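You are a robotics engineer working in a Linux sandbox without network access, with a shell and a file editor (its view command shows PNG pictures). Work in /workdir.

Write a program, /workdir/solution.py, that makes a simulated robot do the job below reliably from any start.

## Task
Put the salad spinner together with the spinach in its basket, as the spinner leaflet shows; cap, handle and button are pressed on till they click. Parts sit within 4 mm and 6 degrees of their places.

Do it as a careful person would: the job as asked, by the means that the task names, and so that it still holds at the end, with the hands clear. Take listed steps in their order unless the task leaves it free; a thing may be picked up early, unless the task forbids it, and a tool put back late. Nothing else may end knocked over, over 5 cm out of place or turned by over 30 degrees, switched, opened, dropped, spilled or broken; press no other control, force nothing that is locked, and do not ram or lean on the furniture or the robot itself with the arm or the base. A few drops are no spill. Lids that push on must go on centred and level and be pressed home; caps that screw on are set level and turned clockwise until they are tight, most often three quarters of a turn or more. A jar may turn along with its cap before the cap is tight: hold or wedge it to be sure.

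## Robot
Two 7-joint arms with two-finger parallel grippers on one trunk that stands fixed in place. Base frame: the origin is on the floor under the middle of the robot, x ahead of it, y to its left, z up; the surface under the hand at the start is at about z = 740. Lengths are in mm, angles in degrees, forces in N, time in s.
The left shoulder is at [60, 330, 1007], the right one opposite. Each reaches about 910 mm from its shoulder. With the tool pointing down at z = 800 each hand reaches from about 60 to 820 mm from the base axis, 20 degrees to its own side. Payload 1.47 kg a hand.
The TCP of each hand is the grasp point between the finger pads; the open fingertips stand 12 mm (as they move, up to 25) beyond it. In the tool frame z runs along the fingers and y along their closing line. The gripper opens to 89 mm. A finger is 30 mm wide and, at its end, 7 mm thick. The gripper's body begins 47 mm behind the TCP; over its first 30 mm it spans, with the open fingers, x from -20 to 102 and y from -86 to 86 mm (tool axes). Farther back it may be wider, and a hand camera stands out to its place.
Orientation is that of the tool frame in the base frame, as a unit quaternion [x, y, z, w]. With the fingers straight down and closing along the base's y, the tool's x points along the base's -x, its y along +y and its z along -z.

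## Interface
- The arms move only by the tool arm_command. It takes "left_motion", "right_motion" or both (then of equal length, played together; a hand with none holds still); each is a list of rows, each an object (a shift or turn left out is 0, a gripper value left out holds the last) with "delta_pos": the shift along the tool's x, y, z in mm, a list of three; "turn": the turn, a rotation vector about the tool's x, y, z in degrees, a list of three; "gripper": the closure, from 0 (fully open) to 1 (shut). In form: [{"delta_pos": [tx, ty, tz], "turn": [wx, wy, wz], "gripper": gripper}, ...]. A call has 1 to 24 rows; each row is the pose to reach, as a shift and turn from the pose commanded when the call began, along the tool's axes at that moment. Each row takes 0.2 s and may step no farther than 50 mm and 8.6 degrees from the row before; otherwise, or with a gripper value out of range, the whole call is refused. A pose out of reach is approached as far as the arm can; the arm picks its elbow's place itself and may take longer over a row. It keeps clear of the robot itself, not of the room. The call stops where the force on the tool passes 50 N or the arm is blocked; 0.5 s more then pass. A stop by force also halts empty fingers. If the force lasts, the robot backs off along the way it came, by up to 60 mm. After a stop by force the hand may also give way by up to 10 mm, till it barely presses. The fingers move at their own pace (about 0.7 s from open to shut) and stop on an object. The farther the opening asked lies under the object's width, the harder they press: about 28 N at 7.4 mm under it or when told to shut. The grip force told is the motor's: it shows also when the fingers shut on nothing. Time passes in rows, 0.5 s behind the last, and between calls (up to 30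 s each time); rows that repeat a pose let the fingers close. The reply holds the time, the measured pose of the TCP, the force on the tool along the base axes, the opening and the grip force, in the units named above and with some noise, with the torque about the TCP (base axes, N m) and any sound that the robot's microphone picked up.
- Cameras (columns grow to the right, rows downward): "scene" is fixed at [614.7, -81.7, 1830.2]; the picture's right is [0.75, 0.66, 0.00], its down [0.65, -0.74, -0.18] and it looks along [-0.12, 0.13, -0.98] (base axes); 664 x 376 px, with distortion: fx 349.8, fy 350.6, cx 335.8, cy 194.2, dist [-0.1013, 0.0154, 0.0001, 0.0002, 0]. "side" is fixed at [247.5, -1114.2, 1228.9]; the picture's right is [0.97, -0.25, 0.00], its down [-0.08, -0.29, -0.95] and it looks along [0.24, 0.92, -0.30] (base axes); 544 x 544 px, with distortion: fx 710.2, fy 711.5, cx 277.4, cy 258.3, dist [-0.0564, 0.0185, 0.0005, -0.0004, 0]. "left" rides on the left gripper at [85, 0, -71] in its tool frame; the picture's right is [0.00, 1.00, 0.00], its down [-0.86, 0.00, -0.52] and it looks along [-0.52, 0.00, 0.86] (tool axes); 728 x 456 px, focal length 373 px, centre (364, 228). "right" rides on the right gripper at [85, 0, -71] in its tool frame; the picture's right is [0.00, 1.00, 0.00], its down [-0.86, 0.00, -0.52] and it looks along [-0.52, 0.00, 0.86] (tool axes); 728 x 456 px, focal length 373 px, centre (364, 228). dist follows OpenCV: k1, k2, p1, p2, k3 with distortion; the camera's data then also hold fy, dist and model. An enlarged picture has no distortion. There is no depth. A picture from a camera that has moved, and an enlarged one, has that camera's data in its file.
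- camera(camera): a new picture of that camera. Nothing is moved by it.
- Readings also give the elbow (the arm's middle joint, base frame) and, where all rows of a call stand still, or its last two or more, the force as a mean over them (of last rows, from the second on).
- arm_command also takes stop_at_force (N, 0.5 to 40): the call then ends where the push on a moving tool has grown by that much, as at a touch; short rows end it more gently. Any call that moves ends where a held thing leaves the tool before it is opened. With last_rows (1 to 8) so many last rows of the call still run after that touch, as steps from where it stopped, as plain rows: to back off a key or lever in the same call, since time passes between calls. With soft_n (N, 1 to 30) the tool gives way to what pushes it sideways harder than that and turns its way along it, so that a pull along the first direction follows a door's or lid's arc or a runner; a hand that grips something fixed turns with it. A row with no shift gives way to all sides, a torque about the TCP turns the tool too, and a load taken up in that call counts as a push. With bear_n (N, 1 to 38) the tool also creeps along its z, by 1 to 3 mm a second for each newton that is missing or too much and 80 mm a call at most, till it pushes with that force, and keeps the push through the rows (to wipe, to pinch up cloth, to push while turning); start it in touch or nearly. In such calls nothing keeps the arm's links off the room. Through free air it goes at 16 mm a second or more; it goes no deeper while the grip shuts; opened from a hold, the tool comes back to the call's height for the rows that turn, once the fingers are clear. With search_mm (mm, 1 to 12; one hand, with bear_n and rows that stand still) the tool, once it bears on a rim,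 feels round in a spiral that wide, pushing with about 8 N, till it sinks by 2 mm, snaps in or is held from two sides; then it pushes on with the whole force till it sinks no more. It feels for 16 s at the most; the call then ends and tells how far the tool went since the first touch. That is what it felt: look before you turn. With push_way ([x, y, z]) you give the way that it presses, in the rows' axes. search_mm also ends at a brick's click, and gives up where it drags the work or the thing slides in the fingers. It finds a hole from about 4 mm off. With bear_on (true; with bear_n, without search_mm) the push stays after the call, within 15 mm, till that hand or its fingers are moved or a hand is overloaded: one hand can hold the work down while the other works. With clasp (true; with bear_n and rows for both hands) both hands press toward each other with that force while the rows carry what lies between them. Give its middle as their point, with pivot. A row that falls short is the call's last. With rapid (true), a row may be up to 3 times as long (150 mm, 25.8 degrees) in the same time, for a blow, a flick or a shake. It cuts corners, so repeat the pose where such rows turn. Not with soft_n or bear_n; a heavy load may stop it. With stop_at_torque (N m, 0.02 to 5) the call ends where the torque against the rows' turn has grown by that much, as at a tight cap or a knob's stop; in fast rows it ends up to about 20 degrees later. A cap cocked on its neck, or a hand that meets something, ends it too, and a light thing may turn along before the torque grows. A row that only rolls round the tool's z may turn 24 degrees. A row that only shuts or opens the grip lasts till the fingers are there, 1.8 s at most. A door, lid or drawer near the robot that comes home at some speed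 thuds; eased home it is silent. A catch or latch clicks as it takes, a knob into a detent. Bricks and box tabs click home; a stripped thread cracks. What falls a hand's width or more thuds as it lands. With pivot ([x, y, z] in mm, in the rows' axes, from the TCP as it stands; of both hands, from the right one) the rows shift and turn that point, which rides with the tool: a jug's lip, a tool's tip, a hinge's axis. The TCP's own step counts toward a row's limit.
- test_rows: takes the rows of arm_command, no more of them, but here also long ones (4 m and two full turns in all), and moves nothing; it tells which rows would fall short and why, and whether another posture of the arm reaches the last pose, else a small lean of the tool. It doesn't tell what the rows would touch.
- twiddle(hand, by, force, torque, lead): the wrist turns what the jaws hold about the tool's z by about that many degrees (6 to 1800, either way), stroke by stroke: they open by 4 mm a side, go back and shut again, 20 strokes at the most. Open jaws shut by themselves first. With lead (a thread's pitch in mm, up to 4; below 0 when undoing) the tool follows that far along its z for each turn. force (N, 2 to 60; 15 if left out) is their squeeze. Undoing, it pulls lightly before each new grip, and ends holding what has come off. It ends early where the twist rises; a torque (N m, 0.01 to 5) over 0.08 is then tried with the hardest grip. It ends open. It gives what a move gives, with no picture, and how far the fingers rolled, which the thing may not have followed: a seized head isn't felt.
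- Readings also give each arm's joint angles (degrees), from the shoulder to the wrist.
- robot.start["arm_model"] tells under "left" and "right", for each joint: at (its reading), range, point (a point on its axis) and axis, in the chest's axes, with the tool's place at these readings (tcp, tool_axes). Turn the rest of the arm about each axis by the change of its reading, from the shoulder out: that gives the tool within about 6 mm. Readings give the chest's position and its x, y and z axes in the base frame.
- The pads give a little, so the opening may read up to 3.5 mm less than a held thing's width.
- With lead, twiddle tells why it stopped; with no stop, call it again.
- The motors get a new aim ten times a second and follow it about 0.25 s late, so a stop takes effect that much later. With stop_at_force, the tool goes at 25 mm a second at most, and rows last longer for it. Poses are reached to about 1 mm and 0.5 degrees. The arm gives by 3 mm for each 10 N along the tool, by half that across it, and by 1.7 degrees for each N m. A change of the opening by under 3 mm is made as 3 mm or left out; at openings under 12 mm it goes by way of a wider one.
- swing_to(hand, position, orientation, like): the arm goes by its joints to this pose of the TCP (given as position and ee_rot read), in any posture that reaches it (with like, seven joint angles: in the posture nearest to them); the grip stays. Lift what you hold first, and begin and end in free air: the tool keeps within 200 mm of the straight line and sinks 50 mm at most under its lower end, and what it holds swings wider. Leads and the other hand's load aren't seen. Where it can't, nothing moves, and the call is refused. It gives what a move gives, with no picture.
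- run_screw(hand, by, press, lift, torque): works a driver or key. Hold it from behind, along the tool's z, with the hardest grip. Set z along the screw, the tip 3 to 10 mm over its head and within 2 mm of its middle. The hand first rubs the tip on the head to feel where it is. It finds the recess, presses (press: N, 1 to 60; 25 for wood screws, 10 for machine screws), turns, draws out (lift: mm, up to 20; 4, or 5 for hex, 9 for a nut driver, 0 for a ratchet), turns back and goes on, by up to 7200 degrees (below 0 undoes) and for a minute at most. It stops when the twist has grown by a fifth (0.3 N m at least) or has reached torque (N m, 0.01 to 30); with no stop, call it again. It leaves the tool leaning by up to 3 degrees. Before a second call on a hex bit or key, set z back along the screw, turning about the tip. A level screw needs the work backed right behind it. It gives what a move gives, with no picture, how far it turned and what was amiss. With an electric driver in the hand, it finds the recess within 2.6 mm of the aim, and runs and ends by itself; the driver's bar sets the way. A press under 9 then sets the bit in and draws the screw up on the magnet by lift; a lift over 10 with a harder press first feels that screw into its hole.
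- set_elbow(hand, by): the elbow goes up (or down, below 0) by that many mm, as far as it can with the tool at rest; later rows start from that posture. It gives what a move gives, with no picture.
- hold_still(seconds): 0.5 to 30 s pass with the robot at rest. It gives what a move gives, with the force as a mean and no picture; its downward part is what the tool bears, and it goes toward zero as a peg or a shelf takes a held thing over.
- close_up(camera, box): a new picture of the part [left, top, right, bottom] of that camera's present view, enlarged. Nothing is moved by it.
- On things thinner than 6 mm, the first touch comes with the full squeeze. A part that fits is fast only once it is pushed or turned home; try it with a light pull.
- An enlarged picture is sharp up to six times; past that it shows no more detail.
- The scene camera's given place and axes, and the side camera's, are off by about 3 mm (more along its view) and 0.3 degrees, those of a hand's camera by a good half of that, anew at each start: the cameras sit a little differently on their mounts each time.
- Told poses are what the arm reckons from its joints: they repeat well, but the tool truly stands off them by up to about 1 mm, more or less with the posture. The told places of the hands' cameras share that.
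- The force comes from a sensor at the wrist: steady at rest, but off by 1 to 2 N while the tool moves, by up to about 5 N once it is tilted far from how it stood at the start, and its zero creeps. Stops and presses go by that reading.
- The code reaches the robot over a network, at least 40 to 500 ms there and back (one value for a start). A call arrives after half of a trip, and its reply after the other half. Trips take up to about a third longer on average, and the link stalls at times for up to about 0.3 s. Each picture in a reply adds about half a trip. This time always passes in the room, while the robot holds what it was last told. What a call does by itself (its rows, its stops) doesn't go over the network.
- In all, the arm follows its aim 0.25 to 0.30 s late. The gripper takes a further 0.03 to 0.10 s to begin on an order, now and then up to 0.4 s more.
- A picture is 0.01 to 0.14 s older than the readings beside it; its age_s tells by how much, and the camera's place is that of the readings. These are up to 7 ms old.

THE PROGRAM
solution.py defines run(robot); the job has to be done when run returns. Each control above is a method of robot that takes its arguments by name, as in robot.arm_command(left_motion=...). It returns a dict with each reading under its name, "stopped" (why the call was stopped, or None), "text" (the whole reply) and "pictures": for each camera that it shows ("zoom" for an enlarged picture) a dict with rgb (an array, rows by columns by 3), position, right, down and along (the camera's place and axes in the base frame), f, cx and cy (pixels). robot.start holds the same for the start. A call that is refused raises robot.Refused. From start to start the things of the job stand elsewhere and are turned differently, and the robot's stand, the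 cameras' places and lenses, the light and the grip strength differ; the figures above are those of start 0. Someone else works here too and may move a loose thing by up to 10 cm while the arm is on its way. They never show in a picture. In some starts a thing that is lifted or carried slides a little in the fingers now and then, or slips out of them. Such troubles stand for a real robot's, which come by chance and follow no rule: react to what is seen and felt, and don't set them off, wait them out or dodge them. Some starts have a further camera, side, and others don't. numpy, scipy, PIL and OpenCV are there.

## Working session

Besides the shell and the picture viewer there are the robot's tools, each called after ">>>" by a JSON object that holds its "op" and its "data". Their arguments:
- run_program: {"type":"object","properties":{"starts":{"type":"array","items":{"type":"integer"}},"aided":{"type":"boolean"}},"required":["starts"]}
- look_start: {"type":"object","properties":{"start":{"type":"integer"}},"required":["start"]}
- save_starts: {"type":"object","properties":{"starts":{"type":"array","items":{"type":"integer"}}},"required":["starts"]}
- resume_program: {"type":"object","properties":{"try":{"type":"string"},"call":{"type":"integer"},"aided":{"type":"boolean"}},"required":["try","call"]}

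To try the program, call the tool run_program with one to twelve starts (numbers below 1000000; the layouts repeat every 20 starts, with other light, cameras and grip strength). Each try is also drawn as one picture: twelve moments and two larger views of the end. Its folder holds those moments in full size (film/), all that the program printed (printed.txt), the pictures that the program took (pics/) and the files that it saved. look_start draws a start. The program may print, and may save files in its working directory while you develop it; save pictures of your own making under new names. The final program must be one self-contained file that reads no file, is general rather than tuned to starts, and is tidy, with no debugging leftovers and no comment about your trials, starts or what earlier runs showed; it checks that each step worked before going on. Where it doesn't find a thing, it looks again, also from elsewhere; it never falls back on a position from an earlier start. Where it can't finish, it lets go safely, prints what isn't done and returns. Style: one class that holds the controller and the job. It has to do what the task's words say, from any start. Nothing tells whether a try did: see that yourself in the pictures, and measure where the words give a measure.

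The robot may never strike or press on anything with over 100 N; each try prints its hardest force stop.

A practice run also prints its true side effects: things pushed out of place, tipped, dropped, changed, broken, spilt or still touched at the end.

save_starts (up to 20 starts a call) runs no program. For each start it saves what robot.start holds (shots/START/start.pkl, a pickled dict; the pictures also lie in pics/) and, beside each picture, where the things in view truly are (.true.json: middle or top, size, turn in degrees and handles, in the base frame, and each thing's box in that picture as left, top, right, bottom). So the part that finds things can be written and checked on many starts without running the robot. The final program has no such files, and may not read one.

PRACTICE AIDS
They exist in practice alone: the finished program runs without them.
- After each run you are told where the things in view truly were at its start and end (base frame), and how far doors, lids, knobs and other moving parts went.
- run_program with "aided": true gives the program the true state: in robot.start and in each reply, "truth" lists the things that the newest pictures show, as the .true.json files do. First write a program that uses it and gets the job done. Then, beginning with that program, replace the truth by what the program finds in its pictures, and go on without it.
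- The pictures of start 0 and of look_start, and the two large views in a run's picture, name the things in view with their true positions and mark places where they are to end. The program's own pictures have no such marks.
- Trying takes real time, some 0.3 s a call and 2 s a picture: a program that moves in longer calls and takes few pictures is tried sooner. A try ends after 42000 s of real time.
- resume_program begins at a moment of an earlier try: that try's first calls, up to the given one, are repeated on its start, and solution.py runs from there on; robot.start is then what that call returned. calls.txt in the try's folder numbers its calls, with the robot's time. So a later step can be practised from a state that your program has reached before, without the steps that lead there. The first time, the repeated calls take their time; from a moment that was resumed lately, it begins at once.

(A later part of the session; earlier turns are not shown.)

```bash
cd /workdir && cat src/h_job.py
```

```text
# ------------------------------------------------------------------- the job

class SpinnerJob:
    """Finds the parts with the hand cameras and puts them together. Troubles are raised as RuntimeError."""

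    def __init__(self, robot):
        self.robot, self.state = robot, dict(robot.start)
        chest = frame(self.state['chest position'], np.transpose(self.state['chest axes']))
        self.shoulder = {hand: apply(chest, self.state['arm_model'][hand]['point'][1]) for hand in SIDE}
        self.lens = {hand: {} for hand in SIDE}
        self.bowl = Record(name='bowl', part=PARTS['bowl'], pose=None, taken=False, seated=True)
        self.steps = leaflet_steps()
        self.things = [self.bowl, *self.steps]
        self.named = {thing.name: thing for thing in self.things}
        self.ground, self.leaflet_foot = np.full(AREA, TRAY, np.float32), 0
        self.held, self.at_work, self.last_hand, self.shunned = None, None, 'left', []

    # ---- moving

    def tool(self, hand):
        return frame(self.state[hand + '_position'], Rotation.from_quat(self.state[hand + '_ee_rot']).as_matrix())

    def opening(self, hand):
        return self.state[hand + '_opening']

    def squeeze(self, hand):
        return self.state[hand + '_grip_force']

    def weight(self, hand):
        return -self.state[hand + '_contact_force'][2]

    def load(self, hand):
        return self.held.thing if self.held and self.held.hand == hand else None

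    def command(self, hand, rows, **options):
        """Play some rows. Returns why they were stopped, or None."""
        try:
            reply = self.robot.arm_command(**{hand + '_motion': rows}, **options)
        except self.robot.Refused as refusal:
            raise RuntimeError(f'a move was refused: {refusal}') from None
        self.state.update(reply)
        if self.at_work and re.search('heard:.*(snap|click)', reply['text']):
            self.at_work.clicked = True
        if self.load(hand):
            self.held.thing.pose = self.tool(hand) @ inverse(self.held.grip)
        return reply['stopped']

    def follow(self, hand, path, pace, **options):
        """Go through some poses at so many mm a row. Returns why the hand did not get to the last, or None."""
        while path:
            path = in_steps([self.tool(hand), *path], pace)
            shifts = [inverse(self.tool(hand)) @ pose for pose in path[:24]]
            rows = [{'delta_pos': shift[:3, 3].tolist(), 'turn': turn_of(shift).tolist()} for shift in shifts]
            stopped = self.command(hand, rows, **options)
            short = OUT_OF_REACH in self.state['text'] and max(gap(self.tool(hand), path[:24][-1])) > 2
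            self.check_hold()
            if stopped and 'left the tool' not in stopped:
                return stopped
            if short:
                return OUT_OF_REACH
            path = path[1 + np.argmin([sum(gap(self.tool(hand), pose)) for pose in path]) if stopped else 24:]
        return None

    def move(self, hand, *path, pace=20):
        stopped = self.follow(hand, path, pace)
        if stopped:
            self.give_up(path[-1], f'the {hand} arm was stopped: {stopped}')

    def feel(self, hand, goal, pace=2.5, force=3):
        """Go gently towards a pose, till the hand touches something. Returns how far above it the hand is."""
        if self.follow(hand, [goal], pace, stop_at_force=force) == OUT_OF_REACH:
            self.give_up(goal, f'the {hand} arm cannot reach its goal')
        return self.tool(hand)[2, 3] - goal[2, 3]

    def give_up(self, goal, trouble):
        """Raise a trouble, and keep away from the pose at which it came."""
        self.shunned.append(goal)
        raise RuntimeError(trouble)

    def rise(self, hand, by):
        self.move(hand, shifted(self.tool(hand), by * Z), pace=10)

    def bear(self, hand, force, **options):
        """Push straight down with a force."""
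        way = -self.tool(hand)[2, :3]
        self.command(hand, [{'delta_pos': [0, 0, 0]}] * 8, bear_n=force, push_way=way.tolist(), **options)

    def set_fingers(self, hand, opening):
        if abs(opening - self.opening(hand)) > 1.5:
            self.command(hand, [{'gripper': float(np.clip(1 - opening / WIDEST, 0, 1))}])

    def relief(self, but=None):
        """A map of the heights of all that is known to be on the table."""
        heights = self.ground.copy()
        for thing in self.things:
            if thing.pose is not None and thing is not but:
                points = apply(thing.pose, thing.part.cloud)
                np.maximum.at(heights, cells(points), points[:, 2])
        return heights

    def overhead(self, hand, poses):
        """These poses, raised as far as the hand and its load need to pass over everything."""
        load, points = self.load(hand), hand_points(self.opening(hand))
        if load:
            points, floor = np.vstack([points, apply(inverse(self.held.grip), load.part.cloud[::7])]), TRAY + 5
        elif self.bowl.pose is None:
            floor = TABLE + 200
        else:
            floor = max(thing.pose[2, 3] + thing.part.height for thing in self.things if thing.seated)
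        heights = np.maximum(widened(self.relief(but=load), 15), floor) + 18
        return [shifted(pose, max(0, sunk(heights, apply(pose, points))) * Z) for pose in poses]

    def crossing(self, hand, goal):
        """Poses from the hand's to a goal, with the wrist turning the way round that its last joint allows."""
        start, shoulder = self.tool(hand), self.shoulder[hand]
        joint = -SIDE[hand] * self.state[hand + '_joint angles'][6]
        skew = wrap(joint - wrist_roll(shoulder, start))
        last = np.clip(wrap(wrist_roll(shoulder, goal) + skew), -172, 172)
        poses = [(start + share * (goal - start), joint + share * (last - joint)) for share in np.linspace(0, 1, 25)]
        return [rolled(shoulder, pose[:3, 3], unit(pose[:3, 2]), roll - skew) for pose, roll in poses]

    def travel(self, hand, goal, opening=None):
        """Rise above everything, cross over, and come down gently on a pose."""
        if gap(self.tool(hand), goal)[0] > 60:
            self.unwind(hand, 95)
        if not (self.cross(hand, goal) or self.cross(hand, goal)):
            self.unwind(hand, 0)
            if not self.cross(hand, goal):
                self.give_up(goal, f'the {hand} arm cannot reach its goal')
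        if opening is not None:
            self.set_fingers(hand, opening)
        if self.tool(hand)[2, 3] > goal[2, 3] + 3 and self.feel(hand, goal, pace=5, force=6) > 4:
            self.give_up(goal, f'something is in the way of the {hand} hand')

    def cross(self, hand, goal):
        """Cross over to a pose, with a load as low as may be. Returns whether the hand is then above that pose."""
        path, pace = self.crossing(hand, goal), 35
        if self.load(hand):
            low = [shifted(pose, (min(path[0][2, 3], goal[2, 3]) - pose[2, 3]) * Z) for pose in path[:-1]]
            path, pace = ramped(self.overhead(hand, [*low, goal])), 25
        else:
            path = self.overhead(hand, path)
        if path[0][2, 3] > self.tool(hand)[2, 3] + 3:
            self.follow(hand, path[:1], 20)
        if self.tool(hand)[2, 3] > path[0][2, 3] - 12 and self.follow(hand, path[1:], pace) not in (None, OUT_OF_REACH):
            raise RuntimeError(f'the {hand} arm has met something')
        distance, angle = gap(self.tool(hand), path[-1])
        return distance < 8 and angle < 4

    def unwind(self, hand, limit):
        """Swing an arm back to its plain posture if its upper arm is twisted by more than a limit, or if its
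        wrist is bent the wrong way; the swing then begins with the fingers pointing forward."""
        joints, wrist = self.state[hand + '_joint angles'], np.array([400, 260 * SIDE[hand], TABLE + 320 + WRIST])
        if abs(joints[2]) < limit and joints[5] > 0:
            return
        rest, ready = (rolled(self.shoulder[hand], wrist + WRIST * way, way, 0)
                       for way in (-Z, -Z if joints[5] > 0 else turn(-50 * Y) @ -Z))
        if self.cross(hand, ready) or self.cross(hand, ready) or self.tool(hand)[2, 3] > TABLE + 200:
            quaternion = Rotation.from_matrix(rest[:3, :3]).as_quat()
            try:
                self.state.update(self.robot.swing_to(hand=hand, position=rest[:3, 3].tolist(),
                                                      orientation=quaternion.tolist(), like=PLAIN_POSTURE))
            except self.robot.Refused:
                print(f'The {hand} arm keeps its posture.')

    def effort(self, hand, pose):
        """How awkward a pose is, counting against it that it has failed before."""
        failed = sum(distance < 150 and angle < 20 for distance, angle in (gap(pose, bad) for bad in self.shunned))
        return strain(self.shoulder[hand], pose) + 8 * failed

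    def detour(self, hand, pose):
        """The cost of going to a pose: its effort, that of leaving it upwards, and the turn of the wrist."""
        shoulder = self.shoulder[hand]
        roll = wrist_roll(shoulder, pose) - wrist_roll(shoulder, self.tool(hand))
        return self.effort(hand, pose) + strain(shoulder, shifted(pose, 35 * Z)) + abs(roll) / 90

    def look_at(self, hand, place, distance, slant=0):
        """Bring a hand's camera over a place, nearer than asked if the arm is too short."""
        options = [(40 * (1 - share), looking(place, share * distance, yaw, slant))
                   for share in (1, 0.85) for yaw in range(0, 360, 30)]
        self.travel(hand, min(options, key=lambda option: option[0] + self.detour(hand, option[1]))[1], WIDEST)

    def post(self, hand):
        """Where an idle hand waits, with its camera on the spinner."""
        return looking(self.bowl.pose[:3, 3] + 70 * Z, 450, -90 * SIDE[hand], 55)

    def hand_for(self, place):
        """The hand on the side of a place; the other one is sent to its post."""
        aside = place[1] - self.bowl.pose[1, 3]
        hand = self.last_hand if abs(aside) < 90 else 'left' if aside > 0 else 'right'
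        self.park(OTHER[hand])
        return hand

    def park(self, hand):
        if gap(self.tool(hand), self.post(hand))[0] > 25:
            self.travel(hand, self.post(hand), WIDEST)

    # ---- seeing

    def photo(self, hand):
        picture = self.robot.camera(camera=hand)['pictures'][hand]
        return make_view(picture, self.tool(hand), self.opening(hand), **self.lens[hand])

    def zoom(self, hand, place, radius):
        """An enlarged view of what lies within a radius of a place."""
        local = apply(inverse(self.tool(hand) @ LENS), place)
        scale = FOCAL / max(local[2], 30)
        half = PICTURE / 2 * np.clip(2 * radius * scale / PICTURE[1], 1 / 6, 1)
        middle = np.clip(scale * local[:2] + PICTURE / 2, half, PICTURE - half)
        box = np.round([*(middle - half), *(middle + half)]).astype(int).tolist()
        picture = self.robot.close_up(camera=hand, box=box)['pictures']['zoom']
        return make_view(picture, self.tool(hand), self.opening(hand), **self.lens[hand])

    def covering(self, thing):
        """The shapes and poses of what may hide a thing on the spinner."""
        return [(other.part.shape, other.pose) for other in self.things
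                if other is not thing and other.name != 'spinach' and self.over_spinner(other)]

    def survey(self):
        """Look down on the table with both hands: fix the cameras, and find the bowl, the parts and the leaflet."""
        views = {}
        for hand in SIDE:
            self.travel(hand, looking(np.array([520, 260 * SIDE[hand], TRAY]), 430, 180, 0), WIDEST)
            picture = self.robot.camera(camera=hand)['pictures'][hand]
            raw = make_view(picture, self.tool(hand), self.opening(hand))
            self.lens[hand] = {'mount': camera_mount(raw), 'balance': colour_balance(raw)}
            views[hand] = make_view(picture, self.tool(hand), self.opening(hand), **self.lens[hand])
        if not self.search(self.bowl, views, np.array([520, 0, TABLE]), 330):
            raise RuntimeError('the bowl is not to be seen')
        self.bowl.pose = upright([*self.bowl.pose[:2, 3], TABLE], LID_YAW)
        self.fence()
        for thing in self.steps:
            self.search(thing, views, np.array([520, 0, TRAY]), 650)
        self.fence()

    def fence(self):
        """Keep out of the leaflet's slope, which begins behind the bowl and behind all parts seen so far."""
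        self.leaflet_foot = max(self.leaflet_foot, self.bowl.pose[0, 3] + 155, *(
            middle_of(thing)[0] + thing.part.radius + 15 * (not thing.taken) for thing in self.steps
            if thing.pose is not None and abs(thing.pose[1, 3] - self.bowl.pose[1, 3]) < 290))
        x, y = np.indices(AREA) * CELL
        behind = np.abs(y - AREA[1] * CELL / 2 - self.bowl.pose[1, 3]) < 285
        self.ground = np.float32(np.clip(TABLE + 1.4 * (x - self.leaflet_foot) * behind, TRAY, TABLE + 275))

    def search(self, thing, views, centre, reach):
        """Look for a thing in wide views, and make sure of each likely spot in an enlarged one."""
        found = [(score, place, hand) for hand, view in views.items()
                 for score, place in spots(view, thing.part, centre, reach, most=7)
                 if score > 0.22 and self.room_for(thing, place, view.origin)]
        found.sort(key=lambda spot: -spot[0])
        return any(self.identify(hand, thing, place) for _, place, hand in found[:4])

    def behind_spinner(self, place, eye):
        sight = place + (eye - place) * np.arange(0, 100, 20)[:, None] / (eye - place)[2]
        return np.hypot(*(sight - self.bowl.pose[:3, 3]).T[:2]).min() < 84

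    def blind(self, thing, tool):
        """Whether the spinner hides a thing on the table from the camera of a hand just above a pose."""
        return not self.over_spinner(thing) and self.behind_spinner(middle_of(thing), (tool @ LENS)[:3, 3] + 30 * Z)

    def room_for(self, thing, place, eye):
        """Whether a place is not on the leaflet, nor seen through the spinner, nor that of another thing."""
        if self.bowl.pose is not None and self.behind_spinner(place, eye):
            return False
        return self.ground[cells(place)] < TRAY + (120 if thing.taken else 40) and all(
            np.linalg.norm((middle_of(other) - place)[:2]) > min(other.part.radius, thing.part.radius)
            for other in self.things if other is not thing and other.pose is not None)

    def identify(self, hand, thing, place):
        """Measure a thing that may rest at a place. Returns whether it is there."""
        part = thing.part
        view = self.zoom(hand, place + part.height / 2 * Z, part.radius + 25)
        score, place = max(spots(view, part, place, 10, most=1), default=(0, place), key=lambda spot: spot[0])
        if thing.name == 'spinach':
            return score > 0.5 and self.accept(thing, view, upright(place))
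        pose, score = pose_near(view, part, place, self.covering(thing), thing.taken or thing.name == 'handle')
< truncated lines 279-486 >
...360, 30)),
                       key=lambda pose: rate(width)(pose @ grip) + apart(pose, thing.pose) / 100)
            if max(cost, rate(width)(rest @ grip)) < 100:
                return Record(hand=hand, thing=thing, width=width, grip=grip, rest=rest, tries=0)
        self.last_hand = OTHER[hand]
        raise RuntimeError(f'there is no way to take the {thing.name}')

    # ---- handling

    def check_hold(self):
        """Raise if the part that should be in the fingers is not. A slack grip is read a second time."""
        if self.held and self.squeeze(self.held.hand) < 0.6:
            self.state.update(self.robot.hold_still(seconds=1))
        if self.held and (self.squeeze(self.held.hand) < 0.6 or self.opening(self.held.hand) < 1.5):
            thing, self.held = self.held.thing, None
            raise RuntimeError(f'the {thing.name} has slipped out of the fingers')

    def grasp(self, hold):
        """Close the fingers on a part, on spinach only till it is felt. Returns whether the hold is as it should be."""
        if hold.thing.name != 'spinach':
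            self.set_fingers(hold.hand, 0)
            return -4 < self.opening(hold.hand) - hold.width < 2.5 if hold.tries else self.opening(hold.hand) > 9
        for opening, enough in ((43.3, 2.5), (40, 2.5), (36.7, 1.2), (33.5, 1.2)):
            self.command(hold.hand, [{'gripper': 1 - opening / WIDEST}] * 3)
            if self.squeeze(hold.hand) > enough:
                return True
        return False

    def hover(self, hand, thing):
        """Plan a hold, bring the open fingers just above the part, and measure it from there. Returns the hold."""
        for turn_known in (lean(thing.pose) < 30, True, True):
            hold = self.plan(hand, thing)
            goal, heights = thing.pose @ hold.grip, apply(thing.pose, thing.part.cloud)[:, 2]
            tips, foot = apply(goal, fingertip(hold.width) * Z), np.array([*middle_of(thing)[:2], heights.min()])
            self.travel(hand, shifted(goal, (heights.max() + 15 - tips[2]) * way_out(thing, goal)), hold.width + 9)
            if not (self.blind(thing, goal) or self.inspect(hand, thing, turn_known=turn_known)
                    or thing.taken and self.identify(hand, thing, foot)):
                break
            if gap(goal, thing.pose @ hold.grip)[1] < 12:
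                return hold
        raise RuntimeError(f'the {thing.name} is no longer where it was')

    def take(self, hand, thing):
        hold = self.hover(hand, thing)
        goal = thing.pose @ hold.grip
        under_rim = max(0, RIM + 0.5 - apply(goal, hand_points(hold.width))[:, 2].min())
        goal = shifted(goal, thing.by_rim * under_rim * Z)
        self.move(hand, shifted(goal, (self.tool(hand)[2, 3] - goal[2, 3] - 4) * way_out(thing, goal)), pace=4)
        unloaded = self.weight(hand)
        if self.feel(hand, goal) > max(3, under_rim + 0.5):
            self.give_up(goal, f'the fingers cannot get down to the {thing.name}')
        if self.state['stopped']:
            self.rise(hand, 1.2)
        if not self.grasp(hold):
            self.set_fingers(hand, max(hold.width, self.opening(hand)) + 9)
            raise RuntimeError(f'the fingers do not close well on the {thing.name}')
        if not thing.taken:
            thing.home = np.array([*thing.pose[:2, 3], TRAY])
        hold.grip, thing.taken, thing.clicked = inverse(thing.pose) @ self.tool(hand), True, False
        self.held, self.last_hand = hold, hand
        self.rise(hand, 8)
        thing.by_rim = under_rim > 0 and self.weight(hand) - unloaded > 1.4
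        if thing.by_rim:
            self.feel(hand, goal)
            self.let_go()
            raise RuntimeError(f"the tray's rim is caught with the {thing.name}")
        self.rise(hand, 12)

    def measure_hold(self):
        """See how the part sits in the fingers. Returns by how many mm or degrees it has slid or tilted."""
        hand, thing, before = self.held.hand, self.held.thing, self.held.thing.pose
        if thing.name == 'spinach':
            return 0
        part, axes = thing.part, self.tool(hand)[:3, :3]
        view = self.zoom(hand, middle_of(thing), part.radius + part.height / 3 + 12)
        spin = 4 * (thing.name != 'disc')
        pose, score = measure(view, part, [thing.pose], lattice(np.zeros(3), 4, 0.8, axes.T[:2]),
                              [2, 1, 1, 1, 2, spin], axes=axes, turn_known=thing.name != 'gear')
        if score < 0.55:
            pivot = frame(apply(thing.pose, [thing.at, 0, thing.middle]))
            turns = [*lattice(np.zeros(3), 9, 3, axes.T[:3 if spin else 2]), *lattice(np.zeros(3), 24, 3, axes.T[1:2])]
            guesses = [pivot @ frame(axes=turn(vector)) @ inverse(pivot) @ thing.pose for vector in turns]
            other, better = measure(view, part, guesses, lattice(np.zeros(3), 13, 1, axes.T[::2]),
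                                    [2, 1, 2, 2, 3, spin], axes=axes)
            if better > score + 0.05:
                pose, score = other, better
        if score > 0.3:
            thing.pose, self.held.grip = pose, inverse(pose) @ self.tool(hand)
        return max(apart(before, thing.pose), lean(inverse(before) @ thing.pose))

    def placing(self):
        hand, thing = self.held.hand, self.held.thing
        rate, now = self.rater(hand, thing, thing.width), self.tool(hand)
        return min(self.placings(thing, self.held.grip),
                   key=lambda way: way[0] + rate(way[1]) + gap(now, way[1])[1] / 60)[1]

    def sight_seat(self, hand, thing):
        """Measure a seat with the camera of the hand that holds its part. Returns whether it is seen."""
        base, mark = self.named[thing.base], thing.mark
        view = self.zoom(hand, apply(base.pose, mark.cloud.mean(0)), 48)
        pose, score = measure(view, mark, [base.pose], lattice(np.zeros(3), 6, 0.75),
                              [2, 2, 0.4, 0, 0, 5 * bool(mark.period)], self.covering(base), turn_known=False)
        if score > 0.35:
            base.pose = level(pose, base.pose, mark)
        return score > 0.35

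    def put(self):
        hand, thing = self.held.hand, self.held.thing
        self.held.tries -= 1
        for _ in range(4):
            put = self.placing()
            self.travel(hand, self.lookout(thing, put) if thing.mark else self.overhead(hand, [put])[0])
            if self.measure_hold() > 3:
                continue
            if thing.mark and self.sight_seat(hand, thing) or not self.watch_spinner(OTHER[hand]):
                break
        else:
            raise RuntimeError(f'the {thing.name} and its seat do not stay where they are')
        put = min((pose for _, pose in self.placings(thing, self.held.grip)), key=lambda pose: sum(gap(pose, put)))
        height = self.tool(hand)[2, 3] - put[2, 3]
        self.move(hand, shifted(put, (height - 3) * Z), pace=12)
        self.move(hand, shifted(put, (height - 8) * Z), pace=3)
        if height > 45 and self.feel(hand, shifted(put, 28 * Z), pace=5, force=5) > 4:
            raise RuntimeError(f'something is in the way of the {thing.name}')
        self.insert(hand, thing, put)
        self.let_go()

    def insert(self, hand, thing, put):
        """Lower a held part onto its seat; if it catches, let it slide in, then feel for the way in."""
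        if thing.name == 'spinach':
            short, allowed = self.feel(hand, put, pace=2), 20
        else:
            short, allowed = self.feel(hand, shifted(put, -6 * Z), pace=2) - 6, 3.5
            for enough, options in ((2.5, {'soft_n': 1}), (allowed, {'search_mm': 4}))[:2 - self.held.tries]:
                if short > enough:
                    self.bear(hand, 7, **options)
                    self.bear(hand, 1, soft_n=1)
                    self.check_hold()
                    short = self.tool(hand)[2, 3] - put[2, 3]
        if short > allowed:
            self.rise(hand, 25)
            raise RuntimeError(f'the {thing.name} does not go onto its seat')

    def let_go(self):
        hold, self.held = self.held, None
        self.set_fingers(hold.hand, hold.width + (6 if hold.thing.name == 'spinach' else 9))
        self.rise(hold.hand, 30)

    def set_down(self):
        """Set the held part down where it is to rest or, if the hand cannot get there, right below the hand."""
        hand, goal = self.held.hand, self.held.rest @ self.held.grip
        self.held.tries -= 1
        if self.held.tries > -3:
            self.travel(hand, shifted(goal, 20 * Z))
        else:
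            goal = frame([*self.tool(hand)[:2, 3], TRAY], self.tool(hand)[:3, :3])
        self.feel(hand, shifted(goal, -10 * Z))
        self.let_go()

    def confirm(self, hand, thing):
        """See whether a part sits on its seat, and count it to the spinner if it does. Returns whether it is seen."""
        if thing.name == 'spinach':
            return self.count_spinach(hand, thing)
        seat, part = self.seat_of(thing), thing.part
        thing.pose, thing.seated, last = seat, False, thing.pose
        self.look_at(hand, middle_of(thing), 190 + 1.3 * part.radius, slant=15)
        if not self.inspect(hand, thing, tilt=2, turn_known=False, enough=0.56 if part.radius > 35 else 0.4):
            thing.pose = last
            return False
        proud = thing.pose[2, 3] - seat[2, 3] + part.radius * np.radians(lean(thing.pose))
        twist = abs(wrap(bearing(thing.pose[:3, 0]) - bearing(seat[:3, 0]))) * (thing.name in ('lid', 'wheel'))
        if apart(thing.pose, seat) < 7 and proud < 4.2 and twist < 4:
            thing.pose = level(thing.pose, seat, part)
            if not thing.mark:
                self.move_spinner(shifted(self.bowl.pose, (thing.pose - self.bowl.pose)[:3, 3] * [1, 1, 0]))
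            thing.seated = True
        return True

    def count_spinach(self, hand, thing):
        """See whether one more bunch is in the basket, and choose a free seat for the next."""
        basket, bunches = self.named['basket'].pose, [other for other in self.steps if other.name == 'spinach']
        self.look_at(hand, basket[:3, 3], 300)
        bearings = spinach_bearings(self.zoom(hand, basket[:3, 3], 65), basket)
        thing.seated = len(bearings) > sum(bunch.seated for bunch in bunches)
        free = max(range(0, 360, 5), key=lambda angle: min([120, *np.abs(wrap(np.subtract(bearings, angle)))]))
        for bunch in bunches:
            if bunch.seated and bearings:
                bunch.pose = upright(basket[:3, 3] + 33 * heading(bearings.pop(0)) + 3 * Z)
            else:
                bunch.seat = 31.5 * heading(free - bearing(basket[:3, 0])) + 8 * Z
        return thing.seated

    def gauge_base(self, thing):
        """Measure the part that is to carry a thing, with the hand that is going to bring it."""
        base, before = self.named[thing.base], self.named[thing.base].pose
        hand = self.hand_for(middle_of(thing) if thing.pose is not None else before[:3, 3])
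        self.look_at(hand, middle_of(base), 190 + 1.5 * base.part.radius, slant=10)
        if self.inspect(hand, base, turn_known=False):
            base.pose = level(base.pose, before, base.part)
        else:
            self.watch_spinner(OTHER[hand])

    def fetch(self, thing):
        """Find a part and take it, unless it turns out to be on its seat."""
        fallen = thing.taken and (thing.pose is None or apart(thing.pose, self.bowl.pose) < 115 + thing.part.radius)
        hand = fallen and self.hand_for(self.bowl.pose[:3, 3])
        if fallen:
            self.watch_spinner(OTHER[hand], needed=False)
        if not (fallen and (self.confirm(hand, thing) or self.search_spinner(hand, thing))):
            if thing.name not in ('spinach', 'gear'):
                self.gauge_base(thing)
            hand = self.find(thing)
        if not thing.seated:
            self.take(hand, thing)

    def assemble(self, thing):
        """Bring a part onto its seat, from wherever it is now."""
        self.at_work = thing
        if self.held and self.held.tries <= 0:
            self.set_down()
        if not self.held:
            self.fetch(thing)
        if self.held:
            if not self.held.tries:
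                raise RuntimeError(f'the {thing.name} must first be set down in a better pose')
            self.put()
            self.confirm(self.last_hand, thing)
        if not thing.seated:
            raise RuntimeError(f'the {thing.name} is not seen on its seat')
        if thing.click and not thing.clicked:
            self.press(thing)

    def press(self, thing):
        """Press a part down with the shut fingers, harder and harder, till it clicks."""
        place = apply(thing.pose, thing.part.height * Z) + fingertip(0) * Z
        hand, goal = min(((hand, frame(place, pointing(yaw))) for hand in SIDE for yaw in range(0, 360, 30)),
                         key=lambda choice: self.detour(*choice) + 4 * (choice[0] != self.last_hand))
        self.park(OTHER[hand])
        self.travel(hand, shifted(goal, 20 * Z), 0)
        self.move(hand, shifted(goal, 12 * Z), pace=3)
        if not 2 < self.feel(hand, shifted(goal, -6 * Z), pace=2) < 10:
            raise RuntimeError(f'the {thing.name} is not felt where it was seen')
        forces = []
        for force in (4, 8, 14, 20, 26, 32, 38):
            if not thing.clicked:
                self.bear(hand, force, soft_n=1)
                forces.append(force)
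        for force in (*forces[-2::-1], 1):
            self.bear(hand, force, soft_n=1)
        self.rise(hand, 25)
        if not thing.clicked:
            raise RuntimeError(f'the {thing.name} does not click')

    # ---- the whole job

    def persist(self, action, *arguments):
        """Do something, and try again when there is trouble."""
        for tries_left in range(11, -1, -1):
            try:
                return action(*arguments)
            except RuntimeError as trouble:
                if not tries_left:
                    raise
                print(f'Trying again: {trouble}.')

    def withdraw(self):
        """Put back what is still held, and take the hands clear."""
        if self.held:
            self.set_down()
        if self.bowl.pose is not None:
            for hand in SIDE:
                self.park(hand)

    def run(self):
        try:
            self.persist(self.survey)
            for thing in self.steps:
                self.persist(self.assemble, thing)
            print('The salad spinner is together.')
        except RuntimeError as trouble:
            missing = [thing.name for thing in self.steps if not thing.seated or thing.click and not thing.clicked]
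            print(f'Stopped because {trouble}. Not yet in place:', ', '.join(missing))
        try:
            self.persist(self.withdraw)
        except RuntimeError as trouble:
            print(f'The hands may not be clear: {trouble}.')


def run(robot):
    SpinnerJob(robot).run()
```

```bash
cd /workdir && cat src/a_geometry.py src/c_parts.py src/e_search.py src/g_plan.py
```

```text
"""Puts a salad spinner together, with the spinach in its basket.

The parts are found, and measured, by fitting their shapes to the edges in the hand cameras' pictures. Each is
taken, measured again in the fingers, lowered onto its seat by feel and then looked at; cap, handle and button
are pressed till they click. Lengths are in mm, angles in degrees and forces in N; poses are 4 x 4 matrices."""
import re
from functools import cache
from itertools import product
from types import SimpleNamespace as Record

import cv2
import numpy as np
from scipy import ndimage
from scipy.spatial.transform import Rotation

# ------------------------------------------------------------------ geometry

X, Y, Z = np.eye(3)


def unit(v):
    return v / np.maximum(np.linalg.norm(v, axis=-1, keepdims=True), 1e-12)


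def turn(vector):
    """Rotation matrix of a rotation vector in degrees."""
    return Rotation.from_rotvec(vector, degrees=True).as_matrix()


def turn_of(matrix):
    return Rotation.from_matrix(matrix[:3, :3]).as_rotvec(degrees=True)


def frame(place=(0, 0, 0), axes=np.eye(3)):
    pose = np.eye(4)
    pose[:3, :3], pose[:3, 3] = axes, place
    return pose


def upright(place, yaw=0.0):
    return frame(place, turn(yaw * Z))


def inverse(pose):
    return frame(-pose[:3, :3].T @ pose[:3, 3], pose[:3, :3].T)


def apply(pose, points):
    return np.asarray(points, float) @ pose[:3, :3].T + pose[:3, 3]


def shifted(pose, by):
    return frame(pose[:3, 3] + by, pose[:3, :3])


def bearing(v):
    return np.degrees(np.arctan2(v[1], v[0]))


def heading(angle):
    return np.array([np.cos(np.radians(angle)), np.sin(np.radians(angle)), 0.0])


def wrap(angle, period=360.0):
    return (angle + period / 2) % period - period / 2


def lean(pose):
    """Angle between a thing's own axis and the vertical."""
    return np.degrees(np.arccos(np.clip(pose[2, 2], -1, 1)))


def apart(a, b):
    """Level distance between two poses."""
    return np.linalg.norm(a[:2, 3] - b[:2, 3])
# ---------------------------------------------------------------- the parts

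def rounded(radius, top, fillet):
    """Profile of a rounded upper edge and of the top behind it."""
    return [*((radius + fillet * (np.cos(a) - 1), top + fillet * (np.sin(a) - 1))
              for a in np.linspace(0, np.pi / 2, 5)), (0, top)]


def toothed(teeth, tip, root, height):
    return loft([(0, 0), (tip, 0), (tip, height), (0, height)], cogs(teeth, root / tip, 0.9 / tip, 1.9 / tip))


def part(colour, hull, body, key=(), pitch=0, period=0, doubt=0):
    """colour and hull (corners of the outer profile) serve to spot it. body is its main piece, which repeats
    every pitch degrees; key holds the pieces that tell its turn, which repeats every period degrees and
    may be misread by doubt degrees in a view of the whole part."""
    points = np.vstack([piece.points for piece in (*body, *key)])
    return Record(colour=colour, hull=np.array(hull, float), body=body, key=list(key), shape=[*body, *key],
                  pitch=pitch, period=period, doubt=doubt,
                  radius=np.hypot(*points.T[:2]).max(), height=points[:, 2].max(),
                  cloud=points[np.unique(np.round(points / 1.5), axis=0, return_index=True)[1]])


FINE = ring(96)
SOCKET, AXLE, CRANK = -50.0, 42.0, 21.0

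PARTS = {
    'bowl': part('white', [(16, 4), (16, 8)], [
        loft([(0, 4), (16, 4), (16, 8), (5, 8), (5, 18.8), (1.5, 24), (0, 24)]),
        loft([(86, 94.5), (86, 95), (83.5, 95), (83.5, 94.5)], FINE)]),
    'basket': part('green', [(58, 0), (74, 72)], [
        loft([(5.7, 0), (58, 0), (73, 66), (74, 72), (71, 72), (55.5, 3), (10.5, 3), (10.5, 14.3), (5.7, 14.3),
              (5.7, 0)], FINE)]),
    'spinach': part('leaf', [(20, 8), (20, 30), (12, 40)], [loft([(0, 0), (14, 0), (20, 6), *rounded(20, 40, 8)])]),
    'disc': part('white', [(75, 6), (75, 8)], [
        loft([(0, 0), (67.4, 0), (69.3, 4), (69.3, 6), (75, 6), (75, 8), (12, 8), (12, 18), (7, 18), (7, 22),
              (6, 23), (0, 23)], FINE)], [
        loft([(4, 23), (4, 39), (2, 43), (0, 43)], SQUARE)], period=90, doubt=13),
    'lid': part('green', [(89, 6), (89, 10)], [
        loft([(7.8, 6), (79, 0), (81, 4), (81, 6), (89, 6), (89, 9), (88, 10), (7.8, 10), (7.8, 6)], FINE)], [
        loft([(16.5, 10), (14.5, 10), (14.5, 25.2), (13.7, 26), (9.5, 26), (9.5, 10)], at=(SOCKET, 0)),
        loft([(7, 10), (5, 10), (5, 24), (3.5, 24), (3.5, 30.5), (2, 33), (0, 33)], at=(AXLE, 0))], period=360),
    'gear': part('orange', [(12, 0), (12, 16)], [toothed(12, 13, 10.4, 16)], [
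        loft([(6.5, 16), (4.45, 16), (4.45, 0), (6.5, 0)], SQUARE, solid=False)], pitch=30, period=90),
    'wheel': part('white', [(29.5, 13)], [
        toothed(30, 30.7, 28.1, 13), loft([(7.5, 13), (5.5, 13), (5.5, 0)], solid=False)], [
        loft([(5.5, 13), (3.5, 13), (3.5, 24.4), (2, 27), (0, 27)], at=(CRANK, 0))], pitch=12, period=360),
    'cap': part('black', [(9.5, 0), (9.5, 14)], [loft([(0, 0), (9.5, 0), *rounded(9.5, 15, 2)])]),
    'handle': part('green', [(14, 6), (14, 18)], [
        loft([(0, 0), (9, 0), (9, 18.6), (11.5, 22.8), *rounded(11.5, 36, 4)])]),
    'button': part('red', [(9, 0), (13, 20), (13, 28)], [
        loft([(0, 0), (7, 0), (9, 2.7), (9, 20), (13, 20), *rounded(13, 30, 2.7)])]),
}
BOWL_FROM_ASIDE = part('white', [], [
    loft([(0, 0), (62, 0), (73, 10), (80, 32), (86, 95), (83.5, 95), (83.5, 94.5)], FINE, solid=False)])


def tint(view, colour):
    """How much of a colour each pixel has; a part of that colour stands out by about 1."""
    if colour not in view.cache:
        r, g, b = cv2.split(cv2.GaussianBlur(view.rgb, (0, 0), 0.8))
        green = np.clip((g - np.maximum(0.9 * r, b)) / (g + 15) / 0.25, 0, 1)
        view.cache[colour] = np.float32({
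            'green': lambda: green * np.clip((g - 30) / 50, 0, 1),
            'leaf': lambda: green * np.clip((190 - g) / 70, 0, 1),
            'red': lambda: np.clip(((r - np.maximum(g, b)) / (r + 15) - 0.3) / 0.2, 0, 1),
            'orange': lambda: np.clip((np.minimum(r - g, 0.8 * (g - b) * r / (g + 15)) / (r + 15) - 0.1) / 0.2, 0, 1.5),
            'black': lambda: 2 * np.log(270 / (np.maximum(np.maximum(r, g), b) + 15)) * (1 - green),
            'white': lambda: np.minimum(np.minimum(r, g), b) / 25,
        }[colour]())
    return view.cache[colour]


def stand_out(view, part, feet, axes=np.eye(3)):
    """How well the part's outline, with its foot at each of these places, parts its colour from the rest."""
    ways = ring(20)
    sight = (feet - view.origin) @ axes + part.hull[-1, 1] * Z
    slant = sight[:, :2] @ ways.T / -sight[:, 2:]
    radius, height = np.moveaxis(part.hull[(part.hull[:, 0] + slant[..., None] * part.hull[:, 1]).argmax(2)], 2, 0)
    margin = 2.0 + 0.04 * part.hull[:, 0].max()
    levels, seen = [], True
    for offset in (-margin, margin):
        points = feet[:, None] + np.dstack([(radius + offset)[..., None] * ways, height]) @ axes.T
        pixels = project(view, points)
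        levels.append(sample(tint(view, part.colour), pixels))
        seen = seen & (sample(clear_of_fingers(view), pixels) > 0.5) & in_picture(view, pixels)
    return (np.clip(levels[0] - levels[1], -1, 1) * seen).sum(1) / np.maximum(seen.sum(1), 15)


def clear_of_fingers(view):
    if 'clear' not in view.cache:
        mask = np.ones(view.rgb.shape[:2], np.float32)
        for low, high in finger_boxes(view.opening):
            corners = np.stack(np.meshgrid(*zip(low - 1.5, high + 1.5)), -1).reshape(-1, 3)
            for side in (1, -1):
                pixels = project(view, apply(view.tool, corners * [1, side, 1]))
                cv2.fillConvexPoly(mask, cv2.convexHull(pixels.astype(np.int32)), 0)
        view.cache['clear'] = mask
    return view.cache['clear']


def spots(view, part, centre, reach, most=4):
    """The likeliest places of a part within reach of a centre, as (score, place), best first."""
    step = 1.5 + part.hull[:, 0].max() / 30
    feet = lattice(centre, reach, step)
    pixels = project(view, feet + part.hull[-1, 1] * Z)
    feet = feet[in_picture(view, pixels)]
    found = []
    scores = stand_out(view, part, feet) if len(feet) else []
    while len(found) < most and len(feet):
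        near = lattice(feet[scores.argmax()], step, step / 4)
        fine = stand_out(view, part, near)
        weight = np.exp((fine - fine.max()) / 0.02)
        found.append((fine.max(), weight @ near / weight.sum()))
        others = np.linalg.norm(feet - found[-1][1], axis=1) > 1.5 * part.hull[:, 0].max()
        feet, scores = feet[others], scores[others]
    return sorted(found, key=lambda spot: -spot[0])


def spinach_bearings(view, basket):
    """Where spinach hides the rings and spokes of the basket's floor, as bearings from its hub."""
    patch, angles = lattice(np.zeros(3), 14, 0.6), np.arange(0, 360, 5)
    offsets = np.array([36 * heading(angle) + patch[np.linalg.norm(patch, axis=1) < 14] for angle in angles])
    points, outward, image = basket[:3, 3] + 3 * Z + offsets, unit(offsets), smooth(view, 1.0)[..., 2]
    a, b = (sample(image, project(view, points + 0.4 * way)) - sample(image, project(view, points - 0.4 * way))
            for way in (outward, np.cross(Z, outward)))
    order = (np.hypot(a, b) * np.cos(4 * np.arctan2(a, b))).sum(1) / (np.hypot(a, b).sum(1) + 1e-6)
    order = ndimage.gaussian_filter1d(order, 3.5, mode='wrap')
    return angles[(order < 0.19) & (order == ndimage.minimum_filter1d(order, 15, mode='wrap'))].tolist()


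def lattice(centre, reach, step, axes=np.eye(3)[:2]):
    line = np.arange(-round(reach / step), round(reach / step) + 1) * step
    return centre + np.stack(np.meshgrid(*[line] * len(axes)), -1).reshape(-1, len(axes)) @ axes


def colour_balance(view):
    """Gains that make the palest things in a view, short of glare, neutral."""
    pixels = view.rgb[(view.rgb.max(2) < 250) & (clear_of_fingers(view) > 0)]
    paleness = pixels.min(1)
    pale = np.median(pixels[paleness >= np.percentile(paleness, 88)], 0)
    return np.clip(pale.mean() / pale, 0.75, 1.3)


FINGER_EDGES = np.array([[[11, 0, -1.55], [-10, 0, -1.55]], [[-14.4, 0, -7], [-14.4, 0, -30]],
                         [[15.2, 6.2, -1.8], [15.2, 3.6, -1.8]], [[15.2, 7.4, -16], [15.2, 7.4, -4]]])


def camera_mount(view):
    """Where a camera truly sits on its hand, from where it sees the outlines of the dark fingers."""
    ends = FINGER_EDGES + [0, view.opening / 2, fingertip(view.opening)]
    ends = apply(view.tool, np.vstack([ends, ends[:, ::-1] * [1, -1, 1]]))
    points = np.linspace(ends[:, 0], ends[:, 1], 16, axis=1).reshape(-1, 3)
    normals = edge_normals(view, points, np.repeat(unit(ends[:, 1] - ends[:, 0]), 16, 0))
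    shift = np.zeros(3)
    for spacing in (0.7, 0.2, 0.05):
        light = cv2.GaussianBlur(view.rgb.mean(2), (0, 0), 0.8 + spacing)
        shifts = lattice(shift, 7 * spacing, spacing, view.axes * [[1], [1], [2.3]])
        pixels = project(view, points - shifts[:, None])
        contrast = sample(light, pixels + normals) - sample(light, pixels - normals)
        shift = shifts[np.sqrt(np.maximum(contrast, 0)).mean(1).argmax()]
    return LENS @ frame(view.axes @ shift)


def best_shift(view, shape, poses, shifts, others=(), blur=0.6):
    """Of some poses, each under some shifts, the one that best agrees with the view."""
    scores = np.array([agreement(view, shape, pose, others, shifts, blur) for pose in poses])
    pose, shift = np.unravel_index(scores.argmax(), scores.shape)
    return shifted(poses[pose], shifts[shift])


def spun(pose, angles):
    return [pose @ upright(np.zeros(3), angle) for angle in angles]


def measure(view, part, guesses, shifts, spread, others=(), axes=np.eye(3), turn_known=True):
    """A part's pose and its edge score. The search starts from each guess under each shift."""
    if not turn_known and part.pitch:
        guesses = [pose for guess in guesses for pose in spun(guess, np.arange(0, part.pitch, part.pitch / 6))]
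    shape = part.shape if turn_known else part.body
    pose = best_shift(view, shape, guesses, shifts, others)
    if part.key and not turn_known:
        pose = fit(view, shape, pose, spread, others, axes)
        turns = spun(pose, np.arange(0, part.period, part.pitch or 3))
        pose = best_shift(view, part.key, turns, np.zeros((1, 3)), [*others, (part.body, pose)], blur=0.4)
    pose = fit(view, part.shape, pose, spread, others, axes)
    return pose, agreement(view, part.shape, pose, others)[0]


def right_way_up(view, cap):
    """The cap's pose, turned end for end if the end that a view shows says so: the open one has a dark middle."""
    flipped = cap @ frame(PARTS['cap'].height * Z, turn(180 * X))
    facing = unit(view.origin - cap[:3, 3]) @ cap[:3, 2]
    open_end, shut_end = (flipped, cap) if facing > 0 else (cap, flipped)
    circles = np.multiply.outer([2.4, 6.5], [heading(angle) for angle in range(0, 360, 15)])
    middle, rim = np.median(sample(view.rgb, project(view, apply(open_end, circles))).mean(2), 1) + 3
    return cap if abs(facing) < 0.35 else open_end if middle < 0.6 * rim else shut_end


def pin_side(view, wheel):
    """The pose of a leaning wheel with its pin where a view shows it; a pin that is not seen props it up."""
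    part = PARTS['wheel']
    poses = [pose for side in (wheel, wheel @ frame(part.hull[0, 1] * Z, turn(180 * X)))
             for pose in spun(side, range(0, 360, part.pitch))]
    scores = [agreement(view, part.key, pose, [(part.body, pose)], blur=0.3)[0] for pose in poses]
    if max(scores) > 0.35:
        return poses[np.argmax(scores)]
    steep = 45 < lean(wheel) < 135
    return max((pose for pose in poses if lean(pose) >= 90), key=lambda pose: (1 - 2 * steep) * pose[2, 0])


def coloured(view, part, pose):
    """Whether a view has a part's colour where that part is thought to be."""
    return np.percentile(sample(tint(view, part.colour), project(view, apply(pose, part.cloud))), 80) > 0.3


# ------------------------------------------------------------------ the plan

TABLE, TRAY, RIM, LID_YAW = 740.0, 744.0, 752.0, -90.0
PITCHES = (0, 12, -12, 24, -24)


def step(name, base, seat, width, low, middle, at=0.0, every=15, pitches=PITCHES, sag=0, mark=None, click=False):
    """A part and its seat in the frame of the part that carries it; mark is what shows that seat.

    The fingers take it where it is so wide, so far out along its x, between the heights low and middle
    and above; they may come at a yaw of every so many degrees and at the given pitches. sag is the
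    cost of closing them along its y, about which its weight may turn it."""
    return Record(name=name, part=PARTS[name], base=base, seat=np.array(seat, float), width=width, low=low,
                  middle=middle, at=at, every=every, pitches=pitches, sag=sag, mark=mark, click=click,
                  pose=None, home=None, by_rim=False, taken=False, seated=False, clicked=False)


def leaflet_steps():
    shaft = part('white', [], PARTS['disc'].key, pitch=90, period=90)
    teeth = part('white', [], PARTS['wheel'].body, pitch=12, period=12)
    crank = part('white', [], PARTS['wheel'].shape)
    socket, axle = (part('green', [], [piece]) for piece in PARTS['lid'].key)
    return [
        step('basket', 'bowl', (0, 0, 8), 21, 3.8, 10, pitches=[0]),
        *(step('spinach', 'basket', (31.5, 0, 8), 40, 7.5, 20, pitches=(*PITCHES, 34, -34)) for _ in range(3)),
        step('disc', 'basket', (0, 0, 66), 8, 25, 32, every=90),
        step('lid', 'disc', (0, 0, 15), 29, 11.5, 19, at=SOCKET, sag=50),
        step('gear', 'disc', (0, 0, 25), 24, 1.5, 9, mark=shaft),
        step('wheel', 'lid', (AXLE, 0, 10), 7, 14, 20, at=CRANK, mark=axle),
        step('cap', 'wheel', (0, 0, 15), 19, 1.5, 9, mark=teeth, click=True),
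        step('handle', 'wheel', (CRANK, 0, 14), 23, 17.5, 27.5, mark=crank, click=True),
        step('button', 'lid', (SOCKET, 0, 12), 26, 16.5, 24, mark=socket, click=True)]


def grips(thing):
    """The ways to hold a part, as (pitch, tool pose in the part's frame). No pad reaches below thing.low."""
    room = thing.middle - thing.low
    tipped = round(lean(thing.pose)) * (lean(thing.pose) > 30)
    for pitch in sorted({side * tipped + pitch for pitch in thing.pitches for side in (1, 0, -1)}):
        c, s, _ = np.abs(heading(pitch))
        deep = min(room / (c + s), 7.5 if c > s else thing.width / 2 - 2.5)
        aside = np.sign(pitch) * np.clip(15.5 - (room - deep * c) / (s + 1e-9), 0, 13)
        for yaw in range(0, 360, thing.every):
            axes = pointing(yaw + 90, pitch)
            yield pitch, frame([thing.at, 0, thing.middle] + axes @ [aside, 0, deep - fingertip(thing.width)], axes)


def way_out(thing, tool):
    """The shift, for each mm of height, that takes the open fingers off a part without brushing it."""
    way = thing.pose[:3, 2] if thing.part.radius > 35 else Z - tool[2, 1] * tool[:3, 1]
    return way / way[2]


def loose_grips(thing):
    """Ways to hold a small part however it lies, by its sides, its ends or askew, as (cost, width, tool pose)."""
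    axis, height = thing.pose[:3, 2], thing.part.height
    girth, waist = (59, 6.5) if thing.name == 'wheel' else (thing.width, thing.middle)
    for yaw in bearing(axis) + np.arange(0, 360, 15):
        endwise = abs(pointing(yaw)[:, 1] @ axis)
        if thing.name == 'wheel' and endwise > 0.15:
            continue
        askew, middle = 0.15 < endwise < 0.96, waist if endwise < 0.3 else height / 2
        width = np.hypot(height, girth) if askew else height if endwise > 0.5 else girth
        for pitch, (aside, deep) in product(range(-36, 49, 12), [(0, 5), *product((11, -11), (5, 2))]):
            axes = pointing(yaw, pitch)
            place = apply(thing.pose, middle * Z) + axes @ [aside, 0, deep - fingertip(width)]
            yield 30 * askew + abs(aside) / 11 + 5 * (5 - deep), width, frame(place, axes)


def letting_go(part, tilt):
    """The cost of letting a small part go at a tilt: it then stands, lies, stands on its head, or may do either."""
    steady = 66 if part.radius > 15 else 26
    return np.interp(tilt, [0, steady, steady + 1, 74, 75, 115, 116, 170, 180], [0, 8, 99, 99, 25, 30, 99, 99, 50])


def resting(part, place, axes):
    """The pose of a part that is turned in some way and rests with its middle over a place."""
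    depth = -((part.cloud - part.height / 2 * Z) @ axes[2]).min()
    return frame(place + depth * Z - axes @ (part.height / 2 * Z), axes)


def tumbled(part, place):
    """The poses in which a part may rest at a place: those tipped over, and those upside down."""
    def height(tilt):
        return apply(resting(part, place, turn(tilt * Y)), part.height / 2 * Z)[2]

    if part.radius < 15:
        groups = [15, 30, min(range(72, 92, 2), key=height)], [180]
    else:
        groups = [8, 16, 24, 32, 40], [min(range(180, 220), key=height)]
    return [[resting(part, place, turn(yaw * Z) @ turn(tilt * Y))
             for tilt in tilts for yaw in range(0, 360, 10 if 20 < tilt < 180 else 30)] for tilts in groups]


def pose_near(view, part, place, others, may_lie):
    """The pose and edge score of a part that rests near a place, upright or else in any way."""
    pose, score = measure(view, part, [upright(place)], lattice(np.zeros(3), 4, 1),
                          [2, 2, 1, 0.3, 0.3, 5 * bool(part.period)], others, turn_known=False)
    for guesses in tumbled(part, place) if may_lie or score < 0.52 else ():
        other, rival = measure(view, part, guesses, lattice(np.zeros(3), 7, 1), [2, 2, 2, 3, 3, 8], others,
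                               turn_known=False)
        if rival - 0.07 > score:
            pose, score = other, rival - 0.07
    return pose, score


def pose_among(view, part, guesses, others):
    """The best pose and edge score that can be had from some rough guesses."""
    poses = [fit(view, part.body, guess, [8, 8, 12, 8, 8, 0], others, reach=7) for guess in guesses]
    return max((measure(view, part, [pose], np.zeros((1, 3)), [3, 3, 5, 4, 4, 5 * bool(part.period)], others,
                        turn_known=False) for pose in poses), key=lambda found: found[1])


def level(pose, expected, part):
    """A part's measured pose, set upright at the expected height, with that of its like turns which is nearest
    to the expected one. A turn that is too small to be told for sure is left out."""
    yaw = bearing(expected[:3, 0])
    twist = wrap(bearing(pose[:3, 0]) - yaw, part.period) if part.period else 0
    return upright([*pose[:2, 3], expected[2, 3]], yaw + twist * (abs(twist) > part.doubt))


def middle_of(thing):
    return apply(thing.pose, thing.part.height / 2 * Z)


CELL, AREA = 2.0, np.array([600, 900])


def cells(points):
    """Where points fall in a map of heights that covers the table."""
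    return tuple(np.clip(np.round(points[..., :2] / CELL + [0, AREA[1] / 2]).astype(int), 0, AREA - 1).T)


def widened(heights, margin):
    size = 2 * round(margin / CELL) + 1
    return cv2.dilate(heights, cv2.getStructuringElement(cv2.MORPH_ELLIPSE, (size, size)))


def perches(view, part, heights, centre):
    """The poses in which a large part, resting at any slant on a map of heights, stands out best in a view."""
    heights, found = widened(heights, 4), []
    coarse = part.cloud[np.unique(np.round(part.cloud / [10, 10, 200]), axis=0, return_index=True)[1]]
    for slant in [0 * X, *(tilt * heading(yaw) for tilt in range(12, 61, 12) for yaw in range(0, 360, 24))]:
        axes, feet = turn(slant), lattice(centre, 100 + part.radius, 6)
        points = coarse @ axes.T
        feet[:, 2] = (heights[cells(feet[:, None] + points)].T - points[:, 2]).max(1)
        scores = stand_out(view, part, feet, axes)
        found.append((scores.max(), frame(feet[scores.argmax()], axes)))
    return [pose for _, pose in sorted(found, key=lambda perch: -perch[0])[:5]]


def sunk(heights, points):
    """How deep the deepest of some points lies in a map of heights."""
    return (heights[cells(points)] - points[:, 2]).max()
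```

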